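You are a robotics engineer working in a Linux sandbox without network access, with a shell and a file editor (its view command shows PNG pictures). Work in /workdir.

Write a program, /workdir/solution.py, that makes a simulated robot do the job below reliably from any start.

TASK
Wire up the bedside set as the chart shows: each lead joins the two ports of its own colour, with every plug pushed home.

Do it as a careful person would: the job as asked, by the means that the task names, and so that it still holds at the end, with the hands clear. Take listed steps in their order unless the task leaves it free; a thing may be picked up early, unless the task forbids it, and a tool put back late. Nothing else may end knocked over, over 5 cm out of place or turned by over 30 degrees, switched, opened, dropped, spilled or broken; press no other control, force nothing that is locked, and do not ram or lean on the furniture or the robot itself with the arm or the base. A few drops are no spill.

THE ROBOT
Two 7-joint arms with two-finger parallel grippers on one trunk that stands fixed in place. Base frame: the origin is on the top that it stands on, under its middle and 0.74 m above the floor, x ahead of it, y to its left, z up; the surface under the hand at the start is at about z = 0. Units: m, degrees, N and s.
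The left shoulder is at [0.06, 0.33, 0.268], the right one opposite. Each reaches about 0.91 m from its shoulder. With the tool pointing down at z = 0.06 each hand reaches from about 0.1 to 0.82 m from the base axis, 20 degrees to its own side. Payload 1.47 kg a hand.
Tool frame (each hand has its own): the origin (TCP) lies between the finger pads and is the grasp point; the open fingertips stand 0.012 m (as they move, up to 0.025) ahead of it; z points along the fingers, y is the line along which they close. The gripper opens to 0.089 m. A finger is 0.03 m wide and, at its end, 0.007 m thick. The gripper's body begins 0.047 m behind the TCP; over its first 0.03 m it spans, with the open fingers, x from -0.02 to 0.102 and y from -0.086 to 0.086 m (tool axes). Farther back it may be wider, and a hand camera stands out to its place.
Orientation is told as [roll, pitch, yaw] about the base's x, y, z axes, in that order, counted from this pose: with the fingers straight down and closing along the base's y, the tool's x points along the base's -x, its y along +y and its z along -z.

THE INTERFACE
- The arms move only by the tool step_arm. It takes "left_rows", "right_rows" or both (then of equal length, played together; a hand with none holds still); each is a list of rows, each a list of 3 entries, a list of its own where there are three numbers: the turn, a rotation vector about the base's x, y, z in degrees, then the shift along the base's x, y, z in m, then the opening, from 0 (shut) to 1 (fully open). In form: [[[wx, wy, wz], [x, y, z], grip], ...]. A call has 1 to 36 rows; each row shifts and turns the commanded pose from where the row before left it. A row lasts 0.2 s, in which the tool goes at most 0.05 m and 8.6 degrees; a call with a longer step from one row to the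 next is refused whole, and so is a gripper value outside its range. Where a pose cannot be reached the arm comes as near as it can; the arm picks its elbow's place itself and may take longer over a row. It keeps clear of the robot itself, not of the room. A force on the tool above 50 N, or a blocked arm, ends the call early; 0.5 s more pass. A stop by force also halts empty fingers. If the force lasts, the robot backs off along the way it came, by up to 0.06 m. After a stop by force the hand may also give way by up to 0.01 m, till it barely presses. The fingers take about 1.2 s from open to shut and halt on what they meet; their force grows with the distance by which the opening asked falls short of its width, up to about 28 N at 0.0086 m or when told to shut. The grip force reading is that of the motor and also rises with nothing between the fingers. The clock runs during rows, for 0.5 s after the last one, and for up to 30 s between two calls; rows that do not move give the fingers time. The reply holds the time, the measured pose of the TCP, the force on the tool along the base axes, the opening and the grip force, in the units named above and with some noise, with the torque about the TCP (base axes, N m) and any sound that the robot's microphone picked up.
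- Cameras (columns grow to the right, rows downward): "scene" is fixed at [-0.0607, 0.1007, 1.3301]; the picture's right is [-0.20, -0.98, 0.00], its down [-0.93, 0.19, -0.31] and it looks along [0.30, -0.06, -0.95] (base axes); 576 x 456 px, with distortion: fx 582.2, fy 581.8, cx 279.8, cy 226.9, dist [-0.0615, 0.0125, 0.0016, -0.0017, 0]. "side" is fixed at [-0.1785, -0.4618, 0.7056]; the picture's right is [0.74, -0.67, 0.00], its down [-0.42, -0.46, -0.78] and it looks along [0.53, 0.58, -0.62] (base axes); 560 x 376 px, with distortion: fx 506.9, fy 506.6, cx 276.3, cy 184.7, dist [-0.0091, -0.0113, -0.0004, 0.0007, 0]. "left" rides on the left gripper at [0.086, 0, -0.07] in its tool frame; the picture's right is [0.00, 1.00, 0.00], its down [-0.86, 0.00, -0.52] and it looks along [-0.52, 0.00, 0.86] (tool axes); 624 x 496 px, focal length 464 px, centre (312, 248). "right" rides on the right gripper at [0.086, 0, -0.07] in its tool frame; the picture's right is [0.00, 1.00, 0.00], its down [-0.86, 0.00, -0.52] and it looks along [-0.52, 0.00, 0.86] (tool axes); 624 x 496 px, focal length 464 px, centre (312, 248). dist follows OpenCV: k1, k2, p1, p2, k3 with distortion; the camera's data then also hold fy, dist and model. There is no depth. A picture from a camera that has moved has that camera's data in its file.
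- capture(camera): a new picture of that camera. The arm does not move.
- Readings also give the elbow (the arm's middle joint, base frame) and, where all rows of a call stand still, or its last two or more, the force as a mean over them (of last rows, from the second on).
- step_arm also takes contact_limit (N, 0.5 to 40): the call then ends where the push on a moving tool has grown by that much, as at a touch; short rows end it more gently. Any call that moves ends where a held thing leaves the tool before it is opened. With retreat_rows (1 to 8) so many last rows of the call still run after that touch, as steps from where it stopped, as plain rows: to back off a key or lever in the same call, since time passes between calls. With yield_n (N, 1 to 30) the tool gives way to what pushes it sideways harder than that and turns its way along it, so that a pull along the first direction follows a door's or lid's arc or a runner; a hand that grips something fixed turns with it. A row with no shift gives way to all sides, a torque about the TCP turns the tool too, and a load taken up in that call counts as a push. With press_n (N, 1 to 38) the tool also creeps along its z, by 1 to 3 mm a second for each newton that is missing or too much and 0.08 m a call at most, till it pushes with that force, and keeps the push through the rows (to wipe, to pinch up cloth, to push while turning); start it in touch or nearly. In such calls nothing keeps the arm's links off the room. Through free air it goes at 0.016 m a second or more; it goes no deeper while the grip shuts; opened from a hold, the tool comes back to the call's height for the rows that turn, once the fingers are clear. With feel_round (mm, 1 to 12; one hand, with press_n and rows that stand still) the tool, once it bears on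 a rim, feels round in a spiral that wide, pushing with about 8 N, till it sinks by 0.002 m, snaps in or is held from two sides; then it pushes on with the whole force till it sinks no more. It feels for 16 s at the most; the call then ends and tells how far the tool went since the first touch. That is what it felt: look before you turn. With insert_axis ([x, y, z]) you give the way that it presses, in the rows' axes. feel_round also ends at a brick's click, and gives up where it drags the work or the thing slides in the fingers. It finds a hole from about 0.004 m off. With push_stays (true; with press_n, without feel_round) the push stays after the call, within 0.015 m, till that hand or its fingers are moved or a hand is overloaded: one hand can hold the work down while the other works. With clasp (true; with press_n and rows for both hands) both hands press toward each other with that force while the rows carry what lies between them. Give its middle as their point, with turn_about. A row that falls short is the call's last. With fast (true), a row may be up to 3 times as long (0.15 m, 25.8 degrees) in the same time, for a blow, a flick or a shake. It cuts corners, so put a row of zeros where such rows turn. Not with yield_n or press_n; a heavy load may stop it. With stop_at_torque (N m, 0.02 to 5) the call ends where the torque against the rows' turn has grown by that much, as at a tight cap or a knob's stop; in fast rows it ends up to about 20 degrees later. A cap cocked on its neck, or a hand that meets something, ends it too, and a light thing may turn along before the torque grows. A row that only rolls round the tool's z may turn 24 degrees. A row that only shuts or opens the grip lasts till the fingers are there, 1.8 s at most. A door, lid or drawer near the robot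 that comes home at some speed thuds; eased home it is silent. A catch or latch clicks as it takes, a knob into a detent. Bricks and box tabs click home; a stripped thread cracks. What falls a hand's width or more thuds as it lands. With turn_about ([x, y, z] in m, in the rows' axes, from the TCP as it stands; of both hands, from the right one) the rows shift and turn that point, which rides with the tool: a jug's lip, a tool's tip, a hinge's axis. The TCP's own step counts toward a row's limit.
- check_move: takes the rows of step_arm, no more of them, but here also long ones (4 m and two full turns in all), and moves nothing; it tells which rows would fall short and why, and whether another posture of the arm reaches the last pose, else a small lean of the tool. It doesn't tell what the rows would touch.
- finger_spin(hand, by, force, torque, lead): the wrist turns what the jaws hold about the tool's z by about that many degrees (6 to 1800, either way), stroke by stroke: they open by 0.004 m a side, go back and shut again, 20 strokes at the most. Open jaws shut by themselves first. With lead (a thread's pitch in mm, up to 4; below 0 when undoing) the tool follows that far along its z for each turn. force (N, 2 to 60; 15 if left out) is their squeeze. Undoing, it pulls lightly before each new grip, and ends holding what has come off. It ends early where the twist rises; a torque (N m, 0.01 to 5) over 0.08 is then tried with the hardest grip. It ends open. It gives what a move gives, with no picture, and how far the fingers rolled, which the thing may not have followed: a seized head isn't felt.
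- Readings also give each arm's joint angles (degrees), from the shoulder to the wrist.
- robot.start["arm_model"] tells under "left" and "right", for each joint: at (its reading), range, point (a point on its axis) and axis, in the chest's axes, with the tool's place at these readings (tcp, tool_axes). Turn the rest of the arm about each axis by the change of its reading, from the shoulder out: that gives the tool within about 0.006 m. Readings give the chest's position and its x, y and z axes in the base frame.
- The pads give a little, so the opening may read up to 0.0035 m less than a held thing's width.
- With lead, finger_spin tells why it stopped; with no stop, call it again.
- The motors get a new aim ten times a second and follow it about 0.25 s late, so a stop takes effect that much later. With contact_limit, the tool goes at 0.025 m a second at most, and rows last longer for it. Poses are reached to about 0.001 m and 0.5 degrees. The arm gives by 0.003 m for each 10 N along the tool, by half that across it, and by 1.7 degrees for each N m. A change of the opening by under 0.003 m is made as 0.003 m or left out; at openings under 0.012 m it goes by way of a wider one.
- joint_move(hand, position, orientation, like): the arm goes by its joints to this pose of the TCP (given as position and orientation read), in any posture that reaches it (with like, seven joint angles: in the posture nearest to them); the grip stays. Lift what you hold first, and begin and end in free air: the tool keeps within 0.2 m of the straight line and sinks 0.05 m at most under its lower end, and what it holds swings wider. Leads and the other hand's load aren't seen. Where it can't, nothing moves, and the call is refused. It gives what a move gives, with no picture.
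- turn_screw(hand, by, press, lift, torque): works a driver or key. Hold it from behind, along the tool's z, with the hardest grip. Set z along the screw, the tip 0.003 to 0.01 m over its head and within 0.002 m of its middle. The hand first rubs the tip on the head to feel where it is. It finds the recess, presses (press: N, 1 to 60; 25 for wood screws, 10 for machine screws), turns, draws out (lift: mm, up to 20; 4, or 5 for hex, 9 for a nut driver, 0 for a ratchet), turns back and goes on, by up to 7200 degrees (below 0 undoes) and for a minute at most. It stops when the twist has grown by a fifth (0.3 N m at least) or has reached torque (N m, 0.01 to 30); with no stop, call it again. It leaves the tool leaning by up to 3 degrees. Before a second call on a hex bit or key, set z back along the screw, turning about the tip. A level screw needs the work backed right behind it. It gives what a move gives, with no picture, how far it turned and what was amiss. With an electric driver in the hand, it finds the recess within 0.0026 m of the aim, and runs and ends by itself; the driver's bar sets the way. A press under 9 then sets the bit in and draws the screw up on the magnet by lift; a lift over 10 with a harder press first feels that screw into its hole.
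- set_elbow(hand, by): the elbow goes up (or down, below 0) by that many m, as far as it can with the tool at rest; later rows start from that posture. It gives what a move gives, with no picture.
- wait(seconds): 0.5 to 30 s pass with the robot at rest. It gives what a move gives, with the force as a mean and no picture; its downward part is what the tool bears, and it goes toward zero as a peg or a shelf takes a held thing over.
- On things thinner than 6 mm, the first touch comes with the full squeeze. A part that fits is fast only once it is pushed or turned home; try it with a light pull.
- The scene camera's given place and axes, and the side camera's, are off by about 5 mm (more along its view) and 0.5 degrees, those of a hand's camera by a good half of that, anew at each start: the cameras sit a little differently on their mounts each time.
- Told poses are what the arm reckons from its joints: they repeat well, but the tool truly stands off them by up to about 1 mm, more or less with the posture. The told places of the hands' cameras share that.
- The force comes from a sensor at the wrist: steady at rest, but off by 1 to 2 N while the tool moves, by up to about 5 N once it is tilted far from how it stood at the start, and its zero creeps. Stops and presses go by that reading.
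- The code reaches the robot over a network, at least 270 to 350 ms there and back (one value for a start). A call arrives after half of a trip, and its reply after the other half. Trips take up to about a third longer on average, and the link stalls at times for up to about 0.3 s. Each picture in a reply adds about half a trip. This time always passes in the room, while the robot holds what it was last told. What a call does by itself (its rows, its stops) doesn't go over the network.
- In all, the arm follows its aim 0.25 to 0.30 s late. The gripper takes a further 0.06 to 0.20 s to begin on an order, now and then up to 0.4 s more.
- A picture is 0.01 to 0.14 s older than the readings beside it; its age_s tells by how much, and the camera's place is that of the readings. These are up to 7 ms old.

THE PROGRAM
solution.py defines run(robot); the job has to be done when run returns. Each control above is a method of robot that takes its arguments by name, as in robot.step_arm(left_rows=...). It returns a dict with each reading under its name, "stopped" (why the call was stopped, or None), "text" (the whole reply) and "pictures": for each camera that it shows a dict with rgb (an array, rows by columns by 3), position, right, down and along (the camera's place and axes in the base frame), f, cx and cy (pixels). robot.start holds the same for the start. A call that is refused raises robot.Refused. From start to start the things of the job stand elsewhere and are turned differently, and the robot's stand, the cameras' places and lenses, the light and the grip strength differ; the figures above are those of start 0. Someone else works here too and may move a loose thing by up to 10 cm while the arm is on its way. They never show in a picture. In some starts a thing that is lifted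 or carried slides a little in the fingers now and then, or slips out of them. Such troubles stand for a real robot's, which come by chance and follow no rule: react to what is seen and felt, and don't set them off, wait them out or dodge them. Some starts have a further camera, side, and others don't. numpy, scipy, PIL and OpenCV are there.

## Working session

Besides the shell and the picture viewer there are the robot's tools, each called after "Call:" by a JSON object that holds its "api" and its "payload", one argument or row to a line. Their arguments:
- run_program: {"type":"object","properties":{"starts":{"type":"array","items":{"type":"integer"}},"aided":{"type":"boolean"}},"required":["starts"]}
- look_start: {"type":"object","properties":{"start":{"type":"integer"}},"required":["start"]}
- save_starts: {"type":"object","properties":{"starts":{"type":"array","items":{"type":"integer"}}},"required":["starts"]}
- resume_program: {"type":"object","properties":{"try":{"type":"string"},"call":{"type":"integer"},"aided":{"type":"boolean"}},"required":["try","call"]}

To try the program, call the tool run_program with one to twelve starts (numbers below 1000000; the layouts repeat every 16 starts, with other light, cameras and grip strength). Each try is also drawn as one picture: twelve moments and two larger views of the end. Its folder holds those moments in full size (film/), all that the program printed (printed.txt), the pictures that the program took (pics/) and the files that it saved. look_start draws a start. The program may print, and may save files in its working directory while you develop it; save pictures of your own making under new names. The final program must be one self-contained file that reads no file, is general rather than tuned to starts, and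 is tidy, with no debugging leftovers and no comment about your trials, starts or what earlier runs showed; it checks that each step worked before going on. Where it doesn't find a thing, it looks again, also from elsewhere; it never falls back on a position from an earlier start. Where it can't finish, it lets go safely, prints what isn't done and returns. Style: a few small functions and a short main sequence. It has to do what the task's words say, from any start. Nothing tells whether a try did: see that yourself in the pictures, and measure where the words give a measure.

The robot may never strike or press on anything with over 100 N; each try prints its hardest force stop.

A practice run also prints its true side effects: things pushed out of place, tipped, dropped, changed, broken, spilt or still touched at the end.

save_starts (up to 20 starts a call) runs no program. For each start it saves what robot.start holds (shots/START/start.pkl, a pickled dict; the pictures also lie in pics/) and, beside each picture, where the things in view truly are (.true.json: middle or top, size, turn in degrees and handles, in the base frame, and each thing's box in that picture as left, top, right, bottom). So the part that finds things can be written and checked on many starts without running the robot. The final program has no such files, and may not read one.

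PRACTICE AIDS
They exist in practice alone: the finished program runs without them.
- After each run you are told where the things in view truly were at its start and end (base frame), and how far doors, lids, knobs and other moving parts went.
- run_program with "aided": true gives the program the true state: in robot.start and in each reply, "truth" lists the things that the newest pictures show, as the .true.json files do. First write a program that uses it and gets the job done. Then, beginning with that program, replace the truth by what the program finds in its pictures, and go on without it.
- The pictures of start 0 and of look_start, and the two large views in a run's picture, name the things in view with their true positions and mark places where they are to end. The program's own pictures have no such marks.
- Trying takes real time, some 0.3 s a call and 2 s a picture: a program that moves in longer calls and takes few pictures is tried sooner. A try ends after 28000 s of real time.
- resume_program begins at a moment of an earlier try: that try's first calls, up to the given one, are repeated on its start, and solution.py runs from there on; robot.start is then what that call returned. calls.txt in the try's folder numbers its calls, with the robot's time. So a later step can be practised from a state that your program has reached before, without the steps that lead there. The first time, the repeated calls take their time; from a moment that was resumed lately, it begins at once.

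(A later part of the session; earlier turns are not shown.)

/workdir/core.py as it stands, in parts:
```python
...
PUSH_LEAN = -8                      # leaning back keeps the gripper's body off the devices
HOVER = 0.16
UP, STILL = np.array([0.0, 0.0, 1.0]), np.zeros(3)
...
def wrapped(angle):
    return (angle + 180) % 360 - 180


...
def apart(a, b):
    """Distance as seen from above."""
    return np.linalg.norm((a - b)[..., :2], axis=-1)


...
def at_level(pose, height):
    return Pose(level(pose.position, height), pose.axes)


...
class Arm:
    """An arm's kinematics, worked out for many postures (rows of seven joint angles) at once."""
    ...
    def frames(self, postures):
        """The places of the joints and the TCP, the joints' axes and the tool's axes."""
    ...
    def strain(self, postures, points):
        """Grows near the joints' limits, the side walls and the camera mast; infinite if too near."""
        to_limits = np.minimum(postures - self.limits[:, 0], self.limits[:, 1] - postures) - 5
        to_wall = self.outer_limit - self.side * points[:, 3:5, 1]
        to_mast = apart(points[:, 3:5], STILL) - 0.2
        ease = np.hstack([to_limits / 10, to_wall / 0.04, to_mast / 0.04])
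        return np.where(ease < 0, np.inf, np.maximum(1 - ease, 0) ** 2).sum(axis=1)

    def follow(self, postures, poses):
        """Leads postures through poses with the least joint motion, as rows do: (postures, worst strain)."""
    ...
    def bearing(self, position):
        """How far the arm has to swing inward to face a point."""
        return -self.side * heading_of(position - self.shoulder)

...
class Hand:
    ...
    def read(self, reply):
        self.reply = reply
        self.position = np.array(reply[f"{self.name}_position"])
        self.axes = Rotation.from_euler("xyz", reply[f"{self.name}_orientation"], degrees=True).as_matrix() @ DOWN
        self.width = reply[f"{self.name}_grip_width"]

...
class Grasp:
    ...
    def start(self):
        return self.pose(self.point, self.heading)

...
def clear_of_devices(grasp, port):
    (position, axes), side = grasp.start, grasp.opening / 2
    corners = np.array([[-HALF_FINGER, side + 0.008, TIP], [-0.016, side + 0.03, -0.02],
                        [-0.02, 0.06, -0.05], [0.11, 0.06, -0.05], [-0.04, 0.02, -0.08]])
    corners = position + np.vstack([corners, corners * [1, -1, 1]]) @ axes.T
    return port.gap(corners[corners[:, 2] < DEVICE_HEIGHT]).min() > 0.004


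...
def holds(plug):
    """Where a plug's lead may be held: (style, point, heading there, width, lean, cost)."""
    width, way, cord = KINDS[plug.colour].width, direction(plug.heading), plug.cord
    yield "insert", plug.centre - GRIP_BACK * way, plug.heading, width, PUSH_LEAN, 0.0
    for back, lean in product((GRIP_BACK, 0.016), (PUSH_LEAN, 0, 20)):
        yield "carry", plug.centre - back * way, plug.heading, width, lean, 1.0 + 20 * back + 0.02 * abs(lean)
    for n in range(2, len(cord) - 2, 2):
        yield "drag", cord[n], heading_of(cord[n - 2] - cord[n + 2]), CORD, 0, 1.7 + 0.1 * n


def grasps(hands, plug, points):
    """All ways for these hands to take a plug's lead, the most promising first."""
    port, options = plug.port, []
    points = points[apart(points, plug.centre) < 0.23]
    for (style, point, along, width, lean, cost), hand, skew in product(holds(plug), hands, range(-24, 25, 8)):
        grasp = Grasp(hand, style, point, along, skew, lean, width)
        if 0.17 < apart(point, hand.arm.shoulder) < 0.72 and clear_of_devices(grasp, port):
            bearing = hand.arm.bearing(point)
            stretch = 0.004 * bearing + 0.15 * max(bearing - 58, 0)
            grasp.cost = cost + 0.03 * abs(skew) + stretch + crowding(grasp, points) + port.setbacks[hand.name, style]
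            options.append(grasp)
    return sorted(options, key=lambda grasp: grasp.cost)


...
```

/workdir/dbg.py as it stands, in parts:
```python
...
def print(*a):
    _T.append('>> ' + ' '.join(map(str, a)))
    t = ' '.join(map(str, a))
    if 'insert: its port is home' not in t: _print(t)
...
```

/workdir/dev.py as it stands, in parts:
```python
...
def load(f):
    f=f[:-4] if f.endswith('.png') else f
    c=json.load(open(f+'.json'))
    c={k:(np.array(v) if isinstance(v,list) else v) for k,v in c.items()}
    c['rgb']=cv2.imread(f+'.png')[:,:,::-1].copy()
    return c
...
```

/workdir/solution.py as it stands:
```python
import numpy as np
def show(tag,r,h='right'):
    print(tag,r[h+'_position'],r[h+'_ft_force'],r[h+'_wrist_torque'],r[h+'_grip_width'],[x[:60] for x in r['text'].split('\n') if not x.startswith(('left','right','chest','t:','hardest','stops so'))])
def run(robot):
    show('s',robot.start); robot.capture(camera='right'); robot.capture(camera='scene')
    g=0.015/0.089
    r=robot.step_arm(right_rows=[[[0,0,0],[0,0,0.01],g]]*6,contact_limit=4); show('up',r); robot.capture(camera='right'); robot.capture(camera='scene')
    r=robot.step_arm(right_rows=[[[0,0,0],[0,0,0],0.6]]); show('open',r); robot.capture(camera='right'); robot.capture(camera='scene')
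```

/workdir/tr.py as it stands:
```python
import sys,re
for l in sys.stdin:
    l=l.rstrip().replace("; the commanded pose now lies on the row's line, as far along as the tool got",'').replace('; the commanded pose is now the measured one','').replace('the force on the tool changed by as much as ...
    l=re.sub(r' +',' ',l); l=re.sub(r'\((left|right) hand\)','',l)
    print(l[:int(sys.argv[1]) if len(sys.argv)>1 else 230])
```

```bash
cd /workdir && grep -A22 'next_pick.*blue.*carry' runs/012_start39/trace.txt | python3 tr.py 150 | head -24; python3 - <<'E'
import pickle
from core import *
np.set_printoptions(precision=3,suppress=True,linewidth=200)
a=Arm(pickle.load(open('shots/7/start.pkl','rb')),'left'); a.outer_limit=0.445
for lean in (0,20,30):
  for h in (4,-12,20):
    g=Grasp(None,'carry',np.array([0.19,0.248,0.007]),h,0,lean,0.016)
    poses=[at_level(g.start,HOVER),g.start]
    b=a.bearing(poses[0].position); sw=np.arange(-72.,73,24)
    seeds=np.array([[b+s,-30,-s,135,0,60,b+h-180] for s in sw]); q=wrapped(a.follow(seeds,poses[:1])[0]); q2,w=a.follow(q,poses)
    print(lean,h,w,'ey',a.frames(q)[0][:,3,1],'j4',q2[:,3].round(),'j7',q2[:,6].round())
E
```

```text
## next_pick [Plug(blue [0.1977,0.248] h4 m0.73 c19 ->0.24) Grasp(left carry [0.1907,0.2476] h4 sk0 le20 cost2.0)]
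190 t=338 r joint travel<park [0.4,-0.29,0.5797] [-0.2,-0.2,-30.2] F[-0.1,0.6,-0.5] w0.0887 elb-0.331 j7=-142
191 t=340 l joint travel<aim_again [0.1954,0.2476,0.1596] [0.3,20.1,3.9] F[0.1,0.4,-0.9] w0.0887 elb0.504 j7=-138
## aim_again [Plug(blue [0.1993,0.2477] h4 m0.84 c28 ->0.24) Grasp(left carry [0.1923,0.2472] h4 sk0 le20 cost2.0)]
194 t=343 l set_e take<work_on [0.1955,0.2475,0.1599] [0.3,20.1,3.9] F[0.,0.2,-0.7] w0.0887 elb0.500 j7=-139
195 t=344 l step_ take<work_on [0.2002,0.2476,0.1295] [-0.2,20.1,3.8] F[0.,0.4,-0.5] w0.0252 elb0.490 j7=-141
196 t=346 l set_e take<work_on [0.2002,0.2476,0.1295] [-0.2,20.1,3.8] F[-0.1,0.1,-0.7] w0.0252 elb0.451 j7=-148
197 t=347 l step_ take<work_on [0.1998,0.2482,0.0836] [-0.2,20.1,3.9] F[0.,0.3,-0.8] w0.0252 elb0.433 j7=-150
198 t=348 l set_e take<work_on [0.2008,0.2478,0.0837] [-0.2,20.,3.9] F[-0.1,0.2,-0.7] w0.0252 elb0.406 j7=-156
199 t=351 l step_ take<work_on [0.1996,0.2474,0.0359] [-0.2,20.1,3.9] F[-0.1,0.3,-0.3] w0.0252 elb0.379 j7=-158
200 t=353 l step_ take<work_on [0.2001,0.2473,0.0289] [-0.1,20.,3.9] F[0.,0.,-0.1] w0.0252 elb0.373 j7=-159 ["row 6 : TOUCH"]
201 t=354 l step_ take<work_on [0.2001,0.2473,0.0289] [-0.2,20.,3.9] F[0.1,0.,-0.2] w0.0252 elb0.374 j7=-159
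202 t=356 l step_ grip<take [0.2003,0.2478,0.0296] [-0.2,20.,3.9] F[-0.4,0.2,-0.4] w0.016 elb0.374 j7=-159
## take True
203 t=359 l step_ lift<work_on [0.1949,0.2483,0.08] [-0.2,20.,3.8] F[0.,0.2,-1.] w0.016 elb0.409 j7=-155
## free_spot [[0.2898,0.2444,0.007] 0.379]
204 t=362 l step_ lay_down<work_on [0.2467,0.2457,0.0795] [0.3,20.,2.5] F[0.,0.3,-1.1] w0.016 elb0.377 j7=-159
205 t=365 l step_ lay_down<work_on [0.2974,0.2445,0.0791] [0.3,20.1,0.5] F[-0.2,0.3,-1.] w0.016 elb0.348 j7=-165
206 t=368 l step_ lay_down<work_on [0.2973,0.2446,0.0302] [0.4,20.1,0.4] F[0.,0.3,-0.9] w0.016 elb0.321 j7=-169
207 t=370 l step_ grip<withdraw [0.2973,0.2446,0.0303] [0.3,20.1,0.4] F[0.1,0.2,-1.] w0.0248 elb0.321 j7=-169
208 t=371 l step_ withdraw<work_on [0.2951,0.2445,0.0716] [0.3,20.,0.5] F[0.1,0.3,-1.] w0.0248 elb0.346 j7=-165
209 t=373 l step_ withdraw<work_on [0.2904,0.2446,0.1113] [0.3,20.,0.4] F[0.2,0.1,-0.7] w0.0248 elb0.366 j7=-163
210 t=374 l step_ withdraw<work_on [0.2851,0.245,0.1513] [0.3,20.,0.4] F[0.1,0.2,-1.] w0.0248 elb0.381 j7=-161
0 4 [inf inf inf inf inf inf inf] ey [0.353 0.378 0.423 0.476 0.524 0.558 0.574] j4 [191. 192. 193. 193. 193. 192. 191.] j7 [-163. -158. -152. -144. -136. -129. -125.]
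0 -12 [inf inf inf inf inf inf inf] ey [0.353 0.378 0.423 0.476 0.524 0.558 0.574] j4 [191. 192. 193. 193. 193. 192. 191.] j7 [ 181. -174. -168. -160. -152. -145. -141.]
0 20 [inf inf inf inf inf inf inf] ey [0.353 0.378 0.423 0.476 0.524 0.558 0.574] j4 [191. 192. 193. 193. 193. 192. 191.] j7 [-147. -142. -136. -128. -120. -113. -109.]
20 4 [  inf   inf 1.404   inf   inf   inf   inf] ey [0.279 0.312 0.364 0.423 0.481 0.525 0.547] j4 [174. 174. 175. 175. 175. 175. 174.] j7 [-179. -174. -168. -160. -150. -141. -135.]
20 -12 [ inf  inf  inf 1.39  inf  inf  inf] ey [0.279 0.311 0.362 0.419 0.474 0.517 0.539] j4 [172. 173. 173. 174. 174. 173. 172.] j7 [ 172.  177. -177. -169. -161. -152. -146.]
20 20 [inf inf inf inf inf inf inf] ey [0.28  0.314 0.367 0.429 0.487 0.531 0.552] j4 [176. 177. 177. 178. 178. 177. 176.] j7 [-170. -165. -158. -149. -139. -129. -123.]
30 4 [  inf   inf   inf 0.502   inf   inf   inf] ey [0.262 0.296 0.344 0.398 0.454 0.502 0.529] j4 [166. 166. 166. 166. 167. 166. 166.] j7 [-177. -174. -171. -167. -162. -153. -144.]
30 -12 [  inf   inf   inf   inf 0.878   inf   inf] ey [0.26  0.293 0.34  0.389 0.439 0.485 0.512] j4 [164. 164. 164. 164. 165. 164. 164.] j7 [ 177.  181. -176. -173. -169. -163. -156.]
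30 20 [  inf 0.875 0.347 0.2     inf   inf   inf] ey [0.266 0.3   0.351 0.409 0.469 0.518 0.542] j4 [168. 169. 169. 169. 170. 169. 169.] j7 [-172. -169. -165. -160. -152. -140. -132.]
```

```bash
cd /workdir && python3 - <<'E'
s=open('core.py').read()
s=s.replace('''        to_mast = apart(points[:, 3:5], STILL) - 0.2
''','''        to_mast = apart(np.linspace(points[:, 3], points[:, 4], 4, axis=1), STILL) - 0.2
''')
s=s.replace("(PUSH_LEAN, 0, 20)):","(PUSH_LEAN, 0, 18, 30)):")
s=s.replace('''        if 0.17 < apart(point, hand.arm.shoulder) < 0.72 and clear_of_devices(grasp, port):''','''        if 0.1 < apart(point, hand.arm.shoulder) < 0.72 and clear_of_devices(grasp, port):''')
open('core.py','w').write(s)
E
python3 t_plan.py 012_start39 012_start42 | cut -c1-170; cat core.py dbg.py > solution.py
```

```text
012_start39 8 8
   red [0.307,-0.098] 10 268 ('right', 'insert', 0, -8, np.float64(0.2), '[0.356,-0.108]', 0, '[43.,-27.,4.,157.,-4.,44.,-141.]') 1 0.1s
   red [0.321,-0.331] 26 244 ('right', 'carry', 0, 0, np.float64(1.5), '[0.315,-0.33]', 0, '[-23.,-44.,22.,163.,18.,60.,138.]') 0 0.2s
   yellow [0.288,0.026] -6 210 ('left', 'insert', 0, -8, np.float64(0.2), '[0.355,-0.008]', 0, '[52.,-17.,5.,148.,-7.,44.,-125.]') 0 0.1s
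   yellow [0.314,0.147] -22 252 ('left', 'insert', 0, -8, np.float64(0.1), '[0.353,0.112]', 0, '[44.,-35.,-7.,162.,-8.,46.,-159.]') 0 0.1s
   green [0.303,-0.257] 38 278 ('right', 'carry', 0, 0, np.float64(1.4), '[0.314,-0.264]', 0, '[-17.,-50.,33.,163.,27.,65.,135.]') 0 0.2s
   green [0.238,-0.159] 24 238 ('right', 'carry', 0, 0, np.float64(1.5), '[0.294,-0.159]', 0, '[71.,-49.,-26.,164.,-22.,64.,-141.]') 0 0.2s
   blue [0.297,-0.053] 19 284 ('right', 'insert', 0, -8, np.float64(0.2), '[0.357,-0.058]', 0, '[49.,-22.,4.,152.,-4.,43.,-144.]') 0 0.1s
   blue [0.195,0.251] 5 224 ('left', 'carry', 0, 30, np.float64(2.7), '[0.311,0.227]', 5, '[20.,-36.,-5.,160.,8.,84.,-161.]') 0 0.8s
  -> red [0.321,-0.331] carry
012_start42 8 8
   red [0.346,-0.196] 32 288 ('right', 'insert', -24, -8, np.float64(0.8), '[0.406,-0.182]', 0, '[25.,-34.,2.,162.,-2.,45.,-160.]') 0 0.1s
   red [0.275,0.029] 16 196 ('left', 'insert', 0, -8, np.float64(0.2), '[0.403,0.039]', 0, '[65.,-16.,-5.,146.,-12.,49.,-96.]') 1 0.1s
   yellow [0.399,0.293] -37 166 ('left', 'insert', 24, -8, np.float64(0.7), '[0.399,0.259]', 0, '[-30.,-33.,36.,156.,28.,47.,151.]') 0 0.1s
   yellow [0.338,0.183] -22 294 ('left', 'insert', 0, -8, np.float64(0.1), '[0.402,0.139]', 0, '[43.,-36.,-15.,162.,-14.,46.,-163.]') 0 0.1s
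   green [0.333,-0.127] 44 294 ('left', 'insert', 0, -8, np.float64(0.5), '[0.404,-0.126]', 0, '[34.,21.,32.,105.,-21.,62.,-60.]') 0 0.2s
   green [0.265,-0.032] 27 294 ('right', 'insert', 0, -8, np.float64(0.2), '[0.402,-0.011]', 0, '[45.,-23.,13.,153.,2.,43.,-151.]') 0 0.2s
   blue [0.288,0.096] -9 294 ('left', 'insert', 0, -8, np.float64(0.2), '[0.403,0.089]', 0, '[46.,-30.,4.,158.,-4.,46.,-137.]') 0 0.1s
   blue [0.341,0.414] -24 142 ('left', 'insert', 0, -8, np.float64(-0.1), '[0.399,0.394]', 0, '[-17.,-38.,-5.,163.,4.,49.,133.]') 0 0.0s
  -> blue [0.341,0.414] insert
```

Call:
{"api": "run_program", "payload": {
  "starts": [50,55,58,59,49,63]
}}

```text
start 50: the program ran to its end; ended at 577 s after 304 calls; force stops 0; side effects: none; picture: runs/021_start50/film.png
truly, at the start (base frame, m): blue lead middle [0.261, 0.136, 0.002]; blue plug middle [0.374, 0.294, 0.007], turned -104.0 degrees; blue plug middle [0.372, -0.026, 0.007], turned -90.0 degrees; yellow lead middle [0.268, 0.137, 0.003]; yellow plug middle [0.357, 0.172, 0.007], turned -117.0 degrees; yellow plug middle [0.318, 0.055, 0.007], turned -101.0 degrees; green lead middle [0.305, -0.207, 0.003]; green plug middle [0.346, -0.122, 0.006], turned -73.0 degrees; green plug middle [0.397, -0.23, 0.006], turned -57.0 degrees; red lead middle [0.353, -0.277, 0.003]; red plug middle [0.463, -0.163, 0.006], turned -93.0 degrees; red plug middle [0.452, -0.399, 0.006], turned -79.0 degrees; wiring chart middle [0.664, -0.01, 0.15], turned -102.0 degrees; cordless handset middle [0.503, 0.362, 0.078], turned -90.0 degrees
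truly, at the end (base frame, m): blue lead middle [0.298, 0.135, 0.014]; blue plug middle [0.415, 0.295, 0.036], turned -90.0 degrees; blue plug middle [0.415, -0.01, 0.036], turned -90.0 degrees; yellow lead middle [0.34, 0.101, 0.027]; yellow plug middle [0.415, 0.16, 0.036], turned -90.0 degrees; yellow plug middle [0.415, 0.04, 0.036], turned -90.0 degrees; green lead middle [0.34, -0.169, 0.026]; green plug middle [0.416, -0.11, 0.036], turned -89.0 degrees; green plug middle [0.416, -0.225, 0.036], turned -90.0 degrees; red lead middle [0.306, -0.164, 0.015]; red plug middle [0.414, -0.06, 0.036], turned -89.0 degrees; red plug middle [0.414, -0.28, 0.036], turned -89.0 degrees
red plug, right hand, drag: its port is empty
green plug, right hand, carry: its port is empty
All eight plugs are home.

start 55: the program ran to its end; ended at 2256 s after 1020 calls; force stops 2, the hardest at 50 N; side effects: none; picture: runs/021_start55/film.png
truly, at the start (base frame, m): blue lead middle [0.146, 0.062, 0.002]; blue plug middle [0.201, 0.248, 0.007], turned -86.0 degrees; blue plug middle [0.302, -0.056, 0.007], turned -72.0 degrees; yellow lead middle [0.233, 0.102, 0.003]; yellow plug middle [0.319, 0.144, 0.007], turned -112.0 degrees; yellow plug middle [0.289, 0.024, 0.007], turned -96.0 degrees; green lead middle [0.209, -0.247, 0.005]; green plug middle [0.24, -0.16, 0.007], turned -67.0 degrees; green plug middle [0.305, -0.259, 0.006], turned -53.0 degrees; red lead middle [0.211, -0.23, 0.004]; red plug middle [0.307, -0.1, 0.006], turned -81.0 degrees; red plug middle [0.321, -0.335, 0.006], turned -65.0 degrees; wiring chart middle [0.641, 0.014, 0.15], turned -82.0 degrees; cordless handset middle [0.453, 0.312, 0.078], turned -90.0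 degrees
truly, at the end (base frame, m): blue lead middle [0.249, 0.083, 0.014]; blue plug middle [0.365, 0.245, 0.036], turned -90.0 degrees; blue plug middle [0.366, -0.06, 0.036], turned -90.0 degrees; yellow lead middle [0.29, 0.051, 0.026]; yellow plug middle [0.365, 0.11, 0.036], turned -90.0 degrees; yellow plug middle [0.366, -0.01, 0.036], turned -90.0 degrees; green lead middle [0.26, -0.22, 0.014]; green plug middle [0.277, -0.125, 0.007], turned -70.0 degrees; green plug middle [0.366, -0.275, 0.036], turned -90.0 degrees; red lead middle [0.226, -0.215, 0.009]; red plug middle [0.364, -0.11, 0.036], turned -90.0 degrees; red plug middle [0.299, -0.33, 0.006], turned -89.0 degrees
red plug, right hand, carry: its port is empty
red plug, right hand, carry: its port is empty
blue plug, left hand, carry: its port is empty
red plug, right hand, carry: its port is empty
red plug, right hand, carry: its port is empty
red plug, right hand, carry: its port is empty
green plug, right hand, carry: its port is empty
red plug, right hand, carry: its port is empty
red plug, right hand, drag: its port is empty
red plug, right hand, drag: its port is empty
red plug, right hand, carry: its port is empty
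red plug, right hand, drag: its port is empty
red plug, right hand, drag: its port is empty
red plug, left hand, drag: its port is empty
red plug, left hand, carry: its port is empty
red plug, left hand, carry: its port is empty
red plug, left hand, carry: its port is empty
red plug, left hand, carry: its port is empty
red plug, left hand, no hold: its port is empty
red plug, left hand, carry: its port is empty
red plug, left hand, no hold: its port is empty
red plug, left hand, carry: its port is empty
red plug, right hand, carry: its port is empty
red plug, left hand, drag: its port is empty
red plug, right hand, carry: its port is empty
red plug, left hand, carry: its port is empty
red plug, left hand, no hold: its port is empty
red plug, right hand, carry: its port is empty
red plug, left hand, drag: its port is empty
red plug, left hand, carry: its port is empty
red plug, right hand, carry: its port is empty
red plug, left hand, drag: its port is empty
red plug, left hand, carry: its port is empty
red plug, left hand, no hold: its port is empty
red plug, right hand, carry: its port is empty
red plug, left hand, carry: its port is empty
red plug, left hand, no hold: its port is empty
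red plug, right hand, carry: its port is empty
red plug, left hand, carry: its port is empty
Not done: red port at y = -0.33 is empty; green port at y = -0.16 is empty

start 58: the program ran to its end; ended at 480 s after 261 calls; force stops 0; side effects: none; picture: runs/021_start58/film.png
truly, at the start (base frame, m): blue lead middle [0.211, 0.273, 0.002]; blue plug middle [0.347, 0.412, 0.007], turned -113.0 degrees; blue plug middle [0.295, 0.097, 0.007], turned -99.0 degrees; yellow lead middle [0.311, 0.273, 0.003]; yellow plug middle [0.404, 0.291, 0.007], turned -127.0 degrees; yellow plug middle [0.345, 0.183, 0.007], turned -111.0 degrees; green lead middle [0.243, -0.119, 0.003]; green plug middle [0.269, -0.028, 0.006], turned -63.0 degrees; green plug middle [0.337, -0.126, 0.006], turned -47.0 degrees; red lead middle [0.215, -0.113, 0.002]; red plug middle [0.282, 0.03, 0.006], turned -74.0 degrees; red plug middle [0.348, -0.196, 0.006], turned -60.0 degrees; cordless handset middle [0.503, 0.462, 0.078], turned -90.0 degrees; wiring chart middle [0.634, 0.109, 0.15], turned -95.0 degrees
truly, at the end (base frame, m): blue lead middle [0.298, 0.236, 0.014]; blue plug middle [0.415, 0.395, 0.036], turned -90.0 degrees; blue plug middle [0.415, 0.09, 0.036], turned -90.0 degrees; yellow lead middle [0.34, 0.201, 0.027]; yellow plug middle [0.415, 0.26, 0.036], turned -90.0 degrees; yellow plug middle [0.415, 0.14, 0.036], turned -90.0 degrees; green lead middle [0.34, -0.069, 0.026]; green plug middle [0.416, -0.01, 0.036], turned -89.0 degrees; green plug middle [0.416, -0.125, 0.036], turned -90.0 degrees; red lead middle [0.306, -0.062, 0.015]; red plug middle [0.414, 0.04, 0.036], turned -90.0 degrees; red plug middle [0.414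, -0.18, 0.036], turned -90.0 degrees
All eight plugs are home.

start 59: the program ran to its end; ended at 762 s after 425 calls; force stops 0; side effects: none; picture: runs/021_start59/film.png
truly, at the start (base frame, m): blue lead middle [0.187, 0.239, 0.003]; blue plug middle [0.296, 0.402, 0.007], turned -103.0 degrees; blue plug middle [0.299, 0.07, 0.008], turned -96.0 degrees; yellow lead middle [0.264, 0.253, 0.003]; yellow plug middle [0.346, 0.303, 0.007], turned -107.0 degrees; yellow plug middle [0.327, 0.181, 0.007], turned -91.0 degrees; green lead middle [0.251, -0.06, 0.004]; green plug middle [0.337, -0.022, 0.006], turned -113.0 degrees; green plug middle [0.306, -0.136, 0.006], turned -97.0 degrees; red lead middle [0.286, -0.021, 0.002]; red plug middle [0.373, 0.111, 0.006], turned -82.0 degrees; red plug middle [0.406, -0.122, 0.006], turned -68.0 degrees; wiring chart middle [0.624, 0.205, 0.15], turned -97.0 degrees; cordless handset middle [0.503, 0.462, 0.078], turned -90.0 degrees
truly, at the end (base frame, m): blue lead middle [0.299, 0.234, 0.013]; blue plug middle [0.415, 0.395, 0.036], turned -90.0 degrees; blue plug middle [0.415, 0.09, 0.036], turned -90.0 degrees; yellow lead middle [0.34, 0.201, 0.027]; yellow plug middle [0.415, 0.26, 0.036], turned -90.0 degrees; yellow plug middle [0.415, 0.14, 0.036], turned -90.0 degrees; green lead middle [0.303, -0.057, 0.015]; green plug middle [0.416, -0.01, 0.036], turned -90.0 degrees; green plug middle [0.312, -0.154, 0.006], turned -121.0 degrees; red lead middle [0.309, -0.057, 0.015]; red plug middle [0.414, 0.041, 0.036], turned -92.0 degrees; red plug middle [0.414, -0.18, 0.036], turned -91.0 degrees
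blue plug, left hand, carry: its port is empty
blue plug, left hand, drag: its port is empty
blue plug, left hand, drag: its port is empty
Not done: green port at y = -0.12 is empty

start 49: the program ran to its end; ended at 602 s after 306 calls; force stops 0; side effects: none; picture: runs/021_start49/film.png
truly, at the start (base frame, m): blue lead middle [0.215, 0.133, 0.002]; blue plug middle [0.302, 0.307, 0.007], turned -96.0 degrees; blue plug middle [0.348, -0.01, 0.007], turned -82.0 degrees; yellow lead middle [0.287, 0.162, 0.003]; yellow plug middle [0.382, 0.176, 0.007], turned -130.0 degrees; yellow plug middle [0.317, 0.071, 0.007], turned -114.0 degrees; green lead middle [0.247, -0.224, 0.004]; green plug middle [0.279, -0.138, 0.006], turned -66.0 degrees; green plug middle [0.338, -0.226, 0.006], turned -44.0 degrees; red lead middle [0.29, -0.243, 0.002]; red plug middle [0.413, -0.145, 0.006], turned -101.0 degrees; red plug middle [0.373, -0.377, 0.006], turned -86.0 degrees; wiring chart middle [0.679, -0.052, 0.15], turned -81.0 degrees; cordless handset middle [0.503, 0.362, 0.078], turned -90.0 degrees
truly, at the end (base frame, m): blue lead middle [0.299, 0.133, 0.014]; blue plug middle [0.415, 0.295, 0.037], turned -90.0 degrees; blue plug middle [0.415, -0.01, 0.036], turned -90.0 degrees; yellow lead middle [0.34, 0.101, 0.027]; yellow plug middle [0.415, 0.16, 0.036], turned -90.0 degrees; yellow plug middle [0.415, 0.04, 0.036], turned -90.0 degrees; green lead middle [0.34, -0.169, 0.027]; green plug middle [0.416, -0.11, 0.036], turned -89.0 degrees; green plug middle [0.416, -0.225, 0.036], turned -90.0 degrees; red lead middle [0.306, -0.165, 0.015]; red plug middle [0.414, -0.06, 0.036], turned -90.0 degrees; red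 plug middle [0.414, -0.28, 0.036], turned -89.0 degrees
blue plug, left hand, carry: its port is empty
green plug, right hand, drag: its port is empty
All eight plugs are home.

start 63: the program ran to its end; ended at 1080 s after 566 calls; force stops 0; side effects: none; picture: runs/021_start63/film.png
truly, at the start (base frame, m): blue lead middle [0.188, 0.158, 0.002]; blue plug middle [0.341, 0.278, 0.007], turned -121.0 degrees; blue plug middle [0.247, -0.028, 0.007], turned -107.0 degrees; yellow lead middle [0.286, 0.135, 0.003]; yellow plug middle [0.369, 0.183, 0.007], turned -108.0 degrees; yellow plug middle [0.347, 0.061, 0.007], turned -92.0 degrees; green lead middle [0.296, -0.197, 0.004]; green plug middle [0.352, -0.139, 0.006], turned -93.0 degrees; green plug middle [0.38, -0.21, 0.006], turned -52.0 degrees; red lead middle [0.305, -0.267, 0.002]; red plug middle [0.404, -0.142, 0.006], turned -82.0 degrees; red plug middle [0.417, -0.378, 0.006], turned -74.0 degrees; cordless handset middle [0.503, 0.362, 0.078], turned -90.0 degrees; wiring chart middle [0.671, 0.023, 0.15], turned -91.0 degrees
truly, at the end (base frame, m): blue lead middle [0.298, 0.135, 0.014]; blue plug middle [0.415, 0.295, 0.036], turned -90.0 degrees; blue plug middle [0.416, -0.01, 0.036], turned -90.0 degrees; yellow lead middle [0.34, 0.101, 0.027]; yellow plug middle [0.415, 0.16, 0.036], turned -90.0 degrees; yellow plug middle [0.416, 0.04, 0.036], turned -90.0 degrees; green lead middle [0.341, -0.168, 0.022]; green plug middle [0.416, -0.11, 0.036], turned -90.0 degrees; green plug middle [0.416, -0.225, 0.036], turned -90.0 degrees; red lead middle [0.322, -0.147, 0.017]; red plug middle [0.413, -0.059, 0.035], turned -92.0 degrees; red plug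 middle [0.414, -0.28, 0.036], turned -89.0 degrees
red plug, right hand, carry: its port is empty
green plug, right hand, no hold: its port is empty
green plug, left hand, no hold: its port is empty
green plug, right hand, no hold: its port is empty
green plug, right hand, no hold: its port is empty
green plug, right hand, no hold: its port is empty
green plug, right hand, no hold: its port is empty
green plug, right hand, no hold: its port is empty
green plug, left hand, no hold: its port is empty
green plug, left hand, no hold: its port is empty
green plug, left hand, no hold: its port is empty
green plug, left hand, no hold: its port is empty
green plug, right hand, no hold: its port is empty
green plug, right hand, no hold: its port is empty
green plug, left hand, no hold: its port is empty
green plug, left hand, no hold: its port is empty
green plug, left hand, no hold: its port is empty
All eight plugs are home.
```

```bash
cd /workdir; echo dq; cat runs/021_*/trace.txt | grep -oE ' dq[0-9]+' | sort | uniq -c | sort -k1 -n -r | head -12; echo; grep -nE "NOTRAVEL|REFUSED| check |limit at|leant|blocked" runs/021_*/trace.txt | cut -c6- | python3 tr.py 260 | head -30; echo; grep -E '^(## (next_pick|aim_again|take F)|>>)' runs/021_start55/trace.txt | head -16 | python3 tr.py 170
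```

```text
dq
    248  dq1
    175  dq0
    130  dq3
    112  dq2
     34  dq4
     25  dq5
     12  dq6
      9  dq8
      6  dq9
      6  dq7
      3  dq10
      2  dq15

021_start55/trace.txt:380:335 t=742 l joint park<inspect [0.4137,0.2756,0.5618] [1.5,0.1,29.2] F[-0.9,0.5,0.4] w0.0888 elb0.323 j7=-142 dq6 ['the left wrist leant on something, up to 34 N', 'stopped : the arm was blocked']
021_start55/trace.txt:381:## NOTRAVEL left [0.4,0.29,0.58]
021_start55/trace.txt:542:## NOTRAVEL left [0.2626,-0.4462,0.16]
021_start55/trace.txt:667:595 check left left hand would fall short: row 4 (row 4: the arm would meet the robot's body; short by 0.007 m and 0.0 degrees; another posture of the arm reaches the last pose)
021_start55/trace.txt:708:631 check left left hand would fall short: row 4 (row 4: the arm would meet the robot's body; short by 0.007 m and 0.0 degrees; another posture of the arm reaches the last pose)
021_start55/trace.txt:845:755 check left left hand would fall short: row 4, 5 (row 4: the arm would meet the robot's body; short by 0.009 m and 0.0 degrees; no clear posture reaches the last pose from here; it does with the tool turned by [-
021_start55/trace.txt:1018:913 check left left hand would fall short: row 3, 4, 5 (row 3: the arm would meet the robot's body; short by 0.02 m and 2.0 degrees; no clear posture reaches the last pose from here; it does with the tool turned by
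021_start55/trace.txt:1083:971 check left left hand would fall short: row 3, 4, 5 (row 3: the arm would meet the robot's body; short by 0.008 m and 0.0 degrees; no clear posture reaches the last pose from here; it does with the tool turned by
021_start55/trace.txt:1090:976 joint_move left ['look_over', 'wire_up'] REFUSED it found no way there; nothing moved [0.23752218284182247, 0.07723842535313272, 0.36] [-2.4848083448933725e-17, 18.0, 0.24880647767518288]
021_start55/trace.txt:1091:## NOTRAVEL left [0.2375,0.0772,0.36]
021_start55/trace.txt:1092:977 joint_move right ['look_over', 'wire_up'] REFUSED it found no way there; nothing moved [0.23856437770290226, -0.16275931178176514, 0.36] [-2.4848083448933725e-17, 18.0, 0.24880647767518288]
021_start55/trace.txt:1093:## NOTRAVEL right [0.2386,-0.1628,0.36]
021_start55/trace.txt:1096:980 t=2163 l joint park<work_on [0.4338,0.2436,0.5594] [0.6,-1.5,27.9] F[0.3,0.2,0.3] w0.0888 elb0.317 j7=-139 dq5 ['the left wrist leant on something, up to 75 N', 'stopped : the force on the tool passed its limit at 50 N (the readi
021_start55/trace.txt:1097:## NOTRAVEL left [0.4,0.29,0.58]
021_start55/trace.txt:1098:981 t=2170 r joint aim_again<work_on [0.2893,-0.3302,0.1596] [-0.1,-0.2,2.1] F[-0.4,-0.2,0.] w0.0884 elb-0.218 j7=158 dq1 ['the left wrist leant on something, up to 10 N']
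021_start55/trace.txt:1140:1020 t=2256 l joint park<run [0.4247,0.2642,0.5604] [1.9,-0.7,28.6] F[-0.2,0.5,-0.7] w0.0888 elb0.320 j7=-141 dq3 ['the left wrist leant on something, up to 15 N', 'stopped : the force on the tool passed its limit at 50 N (the readin
021_start55/trace.txt:1141:## NOTRAVEL left [0.4,0.29,0.58]

## next_pick [Plug(red [0.3213,-0.3337] h25 m0.73 c28 ->-0.33) Grasp(right carry [0.3149,-0.3367] h25 sk0 le0 cost1.6 end[0.3121,-0.3399] h0)]
## aim_again Grasp(right carry [0.3152,-0.3373] h25 sk0 le0 cost1.6 end[0.3124,-0.3899] h0)
>> red plug, right hand, carry: its port is empty
## next_pick [Plug(red [0.3186,-0.3878] h2 m0.68 c28 ->-0.33) Grasp(right carry [0.3116,-0.388] h2 sk0 le0 cost2.4 end[0.3124,-0.3899] h0)]
## aim_again Grasp(right carry [0.3127,-0.3893] h2 sk0 le0 cost2.4 end[0.3124,-0.3899] h0)
>> red plug, right hand, carry: its port is empty
## next_pick [Plug(blue [0.1991,0.2488] h5 m0.70 c18 ->0.25) Grasp(left carry [0.1921,0.2482] h5 sk0 le30 cost2.4 end[0.3127,0.2255] h5)]
## aim_again Grasp(left carry [0.1926,0.2473] h4 sk0 le30 cost2.4 end[0.3127,0.2254] h4)
>> blue plug, left hand, carry: its port is empty
## next_pick [Plug(red [0.3186,-0.3874] h3 m0.70 c28 ->-0.33) Grasp(right carry [0.3117,-0.3878] h3 sk0 le0 cost3.4 end[0.3124,-0.3899] h0)]
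## aim_again Grasp(right carry [0.3124,-0.3894] h2 sk0 le0 cost3.4 end[0.3124,-0.3899] h0)
>> red plug, right hand, carry: its port is empty
## next_pick [Plug(red [0.3196,-0.3881] h2 m0.69 c28 ->-0.33) Grasp(right carry [0.3126,-0.3883] h2 sk0 le0 cost4.4 end[0.3124,-0.3899] h0)]
## aim_again Grasp(right carry [0.3129,-0.3896] h3 sk0 le0 cost4.4 end[0.3124,-0.3899] h0)
>> red plug, right hand, carry: its port is empty
## next_pick [Plug(yellow [0.3169,0.1455] h-22 m0.76 c28 ->0.11) Grasp(left insert [0.3104,0.1482] h-22 sk0 le-8 cost0.1 end[0.3535,0.1104] h0)]
```

```bash
cd /workdir && grep -E '^(## (next_pick|aim_again|take F|lying.*green)|>>)' runs/021_start59/trace.txt | tail -82 | head -22 | python3 tr.py 170; echo; grep -E '^(## (next_pick|aim_again|take F)|>>)' runs/021_start63/trace.txt | sed -n 19,52p | python3 tr.py 170
```

```text
## lying_plugs [Plug(green [0.3374,-0.0206] h-28 m0.74 c14 ->-0.01) Plug(green [0.3004,-0.1357] h-7 m0.64 c28 ->-0.12)]
## next_pick [Plug(blue [0.2958,0.4029] h-12 m0.74 c28 ->0.40) Grasp(left carry [0.289,0.4043] h-12 sk0 le0 cost1.2 end[0.3414,0.3963] h-0)]
## aim_again Grasp(left carry [0.2886,0.4033] h-13 sk0 le0 cost1.2 end[0.3414,0.3963] h-0)
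>> blue plug, left hand, carry: its port is empty
## lying_plugs [Plug(green [0.3374,-0.0204] h-27 m0.74 c14 ->-0.01) Plug(green [0.3012,-0.1355] h-7 m0.65 c28 ->-0.12)]
## next_pick [Plug(blue [0.3478,0.3975] h-3 m0.74 c28 ->0.40) Grasp(left insert [0.3409,0.3979] h-3 sk0 le-8 cost-0.1 end[0.4046,0.3962] h-0)]
## aim_again Grasp(left insert [0.341,0.3968] h-4 sk0 le-8 cost-0.1 end[0.4046,0.3962] h-0)
>> blue plug, left hand, insert: its port is home
## lying_plugs [Plug(green [0.338,-0.0218] h-28 m0.73 c13 ->-0.01) Plug(green [0.3008,-0.1356] h-7 m0.65 c28 ->-0.12)]
## next_pick [Plug(yellow [0.3465,0.3032] h-16 m0.73 c28 ->0.26) Grasp(left insert [0.3398,0.3051] h-16 sk0 le-8 cost0.0 end[0.405,0.2609] h-0)]
## aim_again Grasp(left insert [0.3389,0.3047] h-17 sk8 le-8 cost0.3 end[0.405,0.2609] h-0)
>> yellow plug, left hand, insert: its port is home
## lying_plugs [Plug(green [0.338,-0.0205] h-28 m0.74 c14 ->-0.01) Plug(green [0.3009,-0.1356] h-7 m0.65 c28 ->-0.12)]
## next_pick [Plug(green [0.338,-0.0205] h-28 m0.74 c14 ->-0.01) Grasp(right insert [0.3318,-0.0173] h-28 sk0 le-8 cost0.2 end[0.4042,-0.0098] h-0)]
## aim_again Grasp(right insert [0.3281,-0.0174] h-23 sk0 le-8 cost0.2 end[0.4042,-0.0098] h-0)
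>> green plug, right hand, insert: its port is home
## lying_plugs [Plug(green [0.3015,-0.138] h-23 m0.63 c28 ->-0.12)]
## next_pick [Plug(red [0.3753,0.1122] h9 m0.68 c28 ->0.04) Grasp(left insert [0.3684,0.1111] h9 sk0 le-8 cost0.1 end[0.4051,0.0402] h-0)]
## aim_again Grasp(left insert [0.3671,0.1102] h8 sk0 le-8 cost0.1 end[0.4051,0.0402] h-0)
>> red plug, left hand, insert: its port is home
## lying_plugs [Plug(green [0.3021,-0.138] h-24 m0.63 c28 ->-0.12)]
## next_pick [Plug(yellow [0.3452,0.1494] h-1 m0.73 c28 ->0.14) Grasp(left insert [0.3382,0.1496] h-1 sk0 le-8 cost0.1 end[0.405,0.1406] h-0)]

## next_pick [Plug(yellow [0.3452,0.0572] h12 m0.76 c28 ->0.04) Grasp(left insert [0.3383,0.0557] h12 sk0 le-8 cost0.2 end[0.4024,0.0398] h0)]
## aim_again Grasp(left insert [0.3398,0.0569] h12 sk0 le-8 cost0.2 end[0.4024,0.0398] h0)
>> yellow plug, left hand, insert: its port is home
## next_pick [Plug(blue [0.2426,-0.0279] h-17 m0.82 c14 ->-0.01) Grasp(right insert [0.2359,-0.0259] h-17 sk0 le-8 cost0.5 end[0.403,-0.0102] h0)]
## aim_again Grasp(right insert [0.2388,-0.0257] h-17 sk0 le-8 cost0.5 end[0.403,-0.0102] h0)
>> blue plug, right hand, insert: its port is home
## next_pick [None None]
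## next_pick [None None]
## next_pick [Plug(green [0.3111,-0.0806] h27 m0.73 c3 ->-0.11) Grasp(right insert [0.3049,-0.0838] h27 sk0 le-8 cost6.3 end[0.4029,-0.11] h0)]
## aim_again Grasp(right insert [0.3055,-0.0827] h26 sk0 le-8 cost6.1 end[0.4029,-0.11] h0)
## take False
>> green plug, right hand, no hold: its port is empty
## next_pick [None None]
## next_pick [Plug(green [0.3077,-0.0796] h29 m0.62 c5 ->-0.11) Grasp(left insert [0.3015,-0.083] h29 sk0 le-8 cost7.2 end[0.4029,-0.11] h0)]
## aim_again Grasp(left insert [0.3047,-0.0825] h28 sk0 le-8 cost6.3 end[0.4029,-0.11] h0)
## take False
>> green plug, left hand, no hold: its port is empty
## next_pick [Plug(green [0.3087,-0.0794] h29 m0.65 c15 ->-0.11) Grasp(right insert [0.3026,-0.0828] h29 sk0 le-8 cost7.4 end[0.4029,-0.11] h0)]
## aim_again Grasp(right insert [0.3059,-0.0826] h29 sk0 le-8 cost6.9 end[0.4029,-0.11] h0)
## take False
>> green plug, right hand, no hold: its port is empty
## next_pick [Plug(green [0.3107,-0.0804] h31 m0.73 c3 ->-0.11) Grasp(right carry [0.3047,-0.084] h31 sk0 le0 cost7.5 end[0.3398,-0.11] h0)]
## aim_again Grasp(right drag [0.2744,-0.1806] h127 sk0 le0 cost4.5 end[0.2835,-0.2191] h97)
## take False
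>> green plug, right hand, no hold: its port is empty
## next_pick [Plug(green [0.3108,-0.0797] h30 m0.67 c3 ->-0.11) Grasp(right carry [0.3048,-0.0833] h30 sk0 le0 cost7.2 end[0.3398,-0.11] h0)]
## aim_again Grasp(right drag [0.2748,-0.1804] h126 sk0 le0 cost5.5 end[0.2833,-0.2187] h96)
## take False
>> green plug, right hand, no hold: its port is empty
## next_pick [Plug(green [0.3109,-0.0797] h30 m0.68 c3 ->-0.11) Grasp(right carry [0.3048,-0.0831] h30 sk0 le0 cost7.4 end[0.3398,-0.11] h0)]
## aim_again Grasp(right drag [0.2745,-0.181] h127 sk0 le0 cost6.5 end[0.2834,-0.2201] h97)
## take False
>> green plug, right hand, no hold: its port is empty
## next_pick [Plug(green [0.3085,-0.0795] h31 m0.66 c16 ->-0.11) Grasp(right carry [0.3025,-0.0831] h31 sk0 le0 cost7.6 end[0.3398,-0.11] h0)]
```

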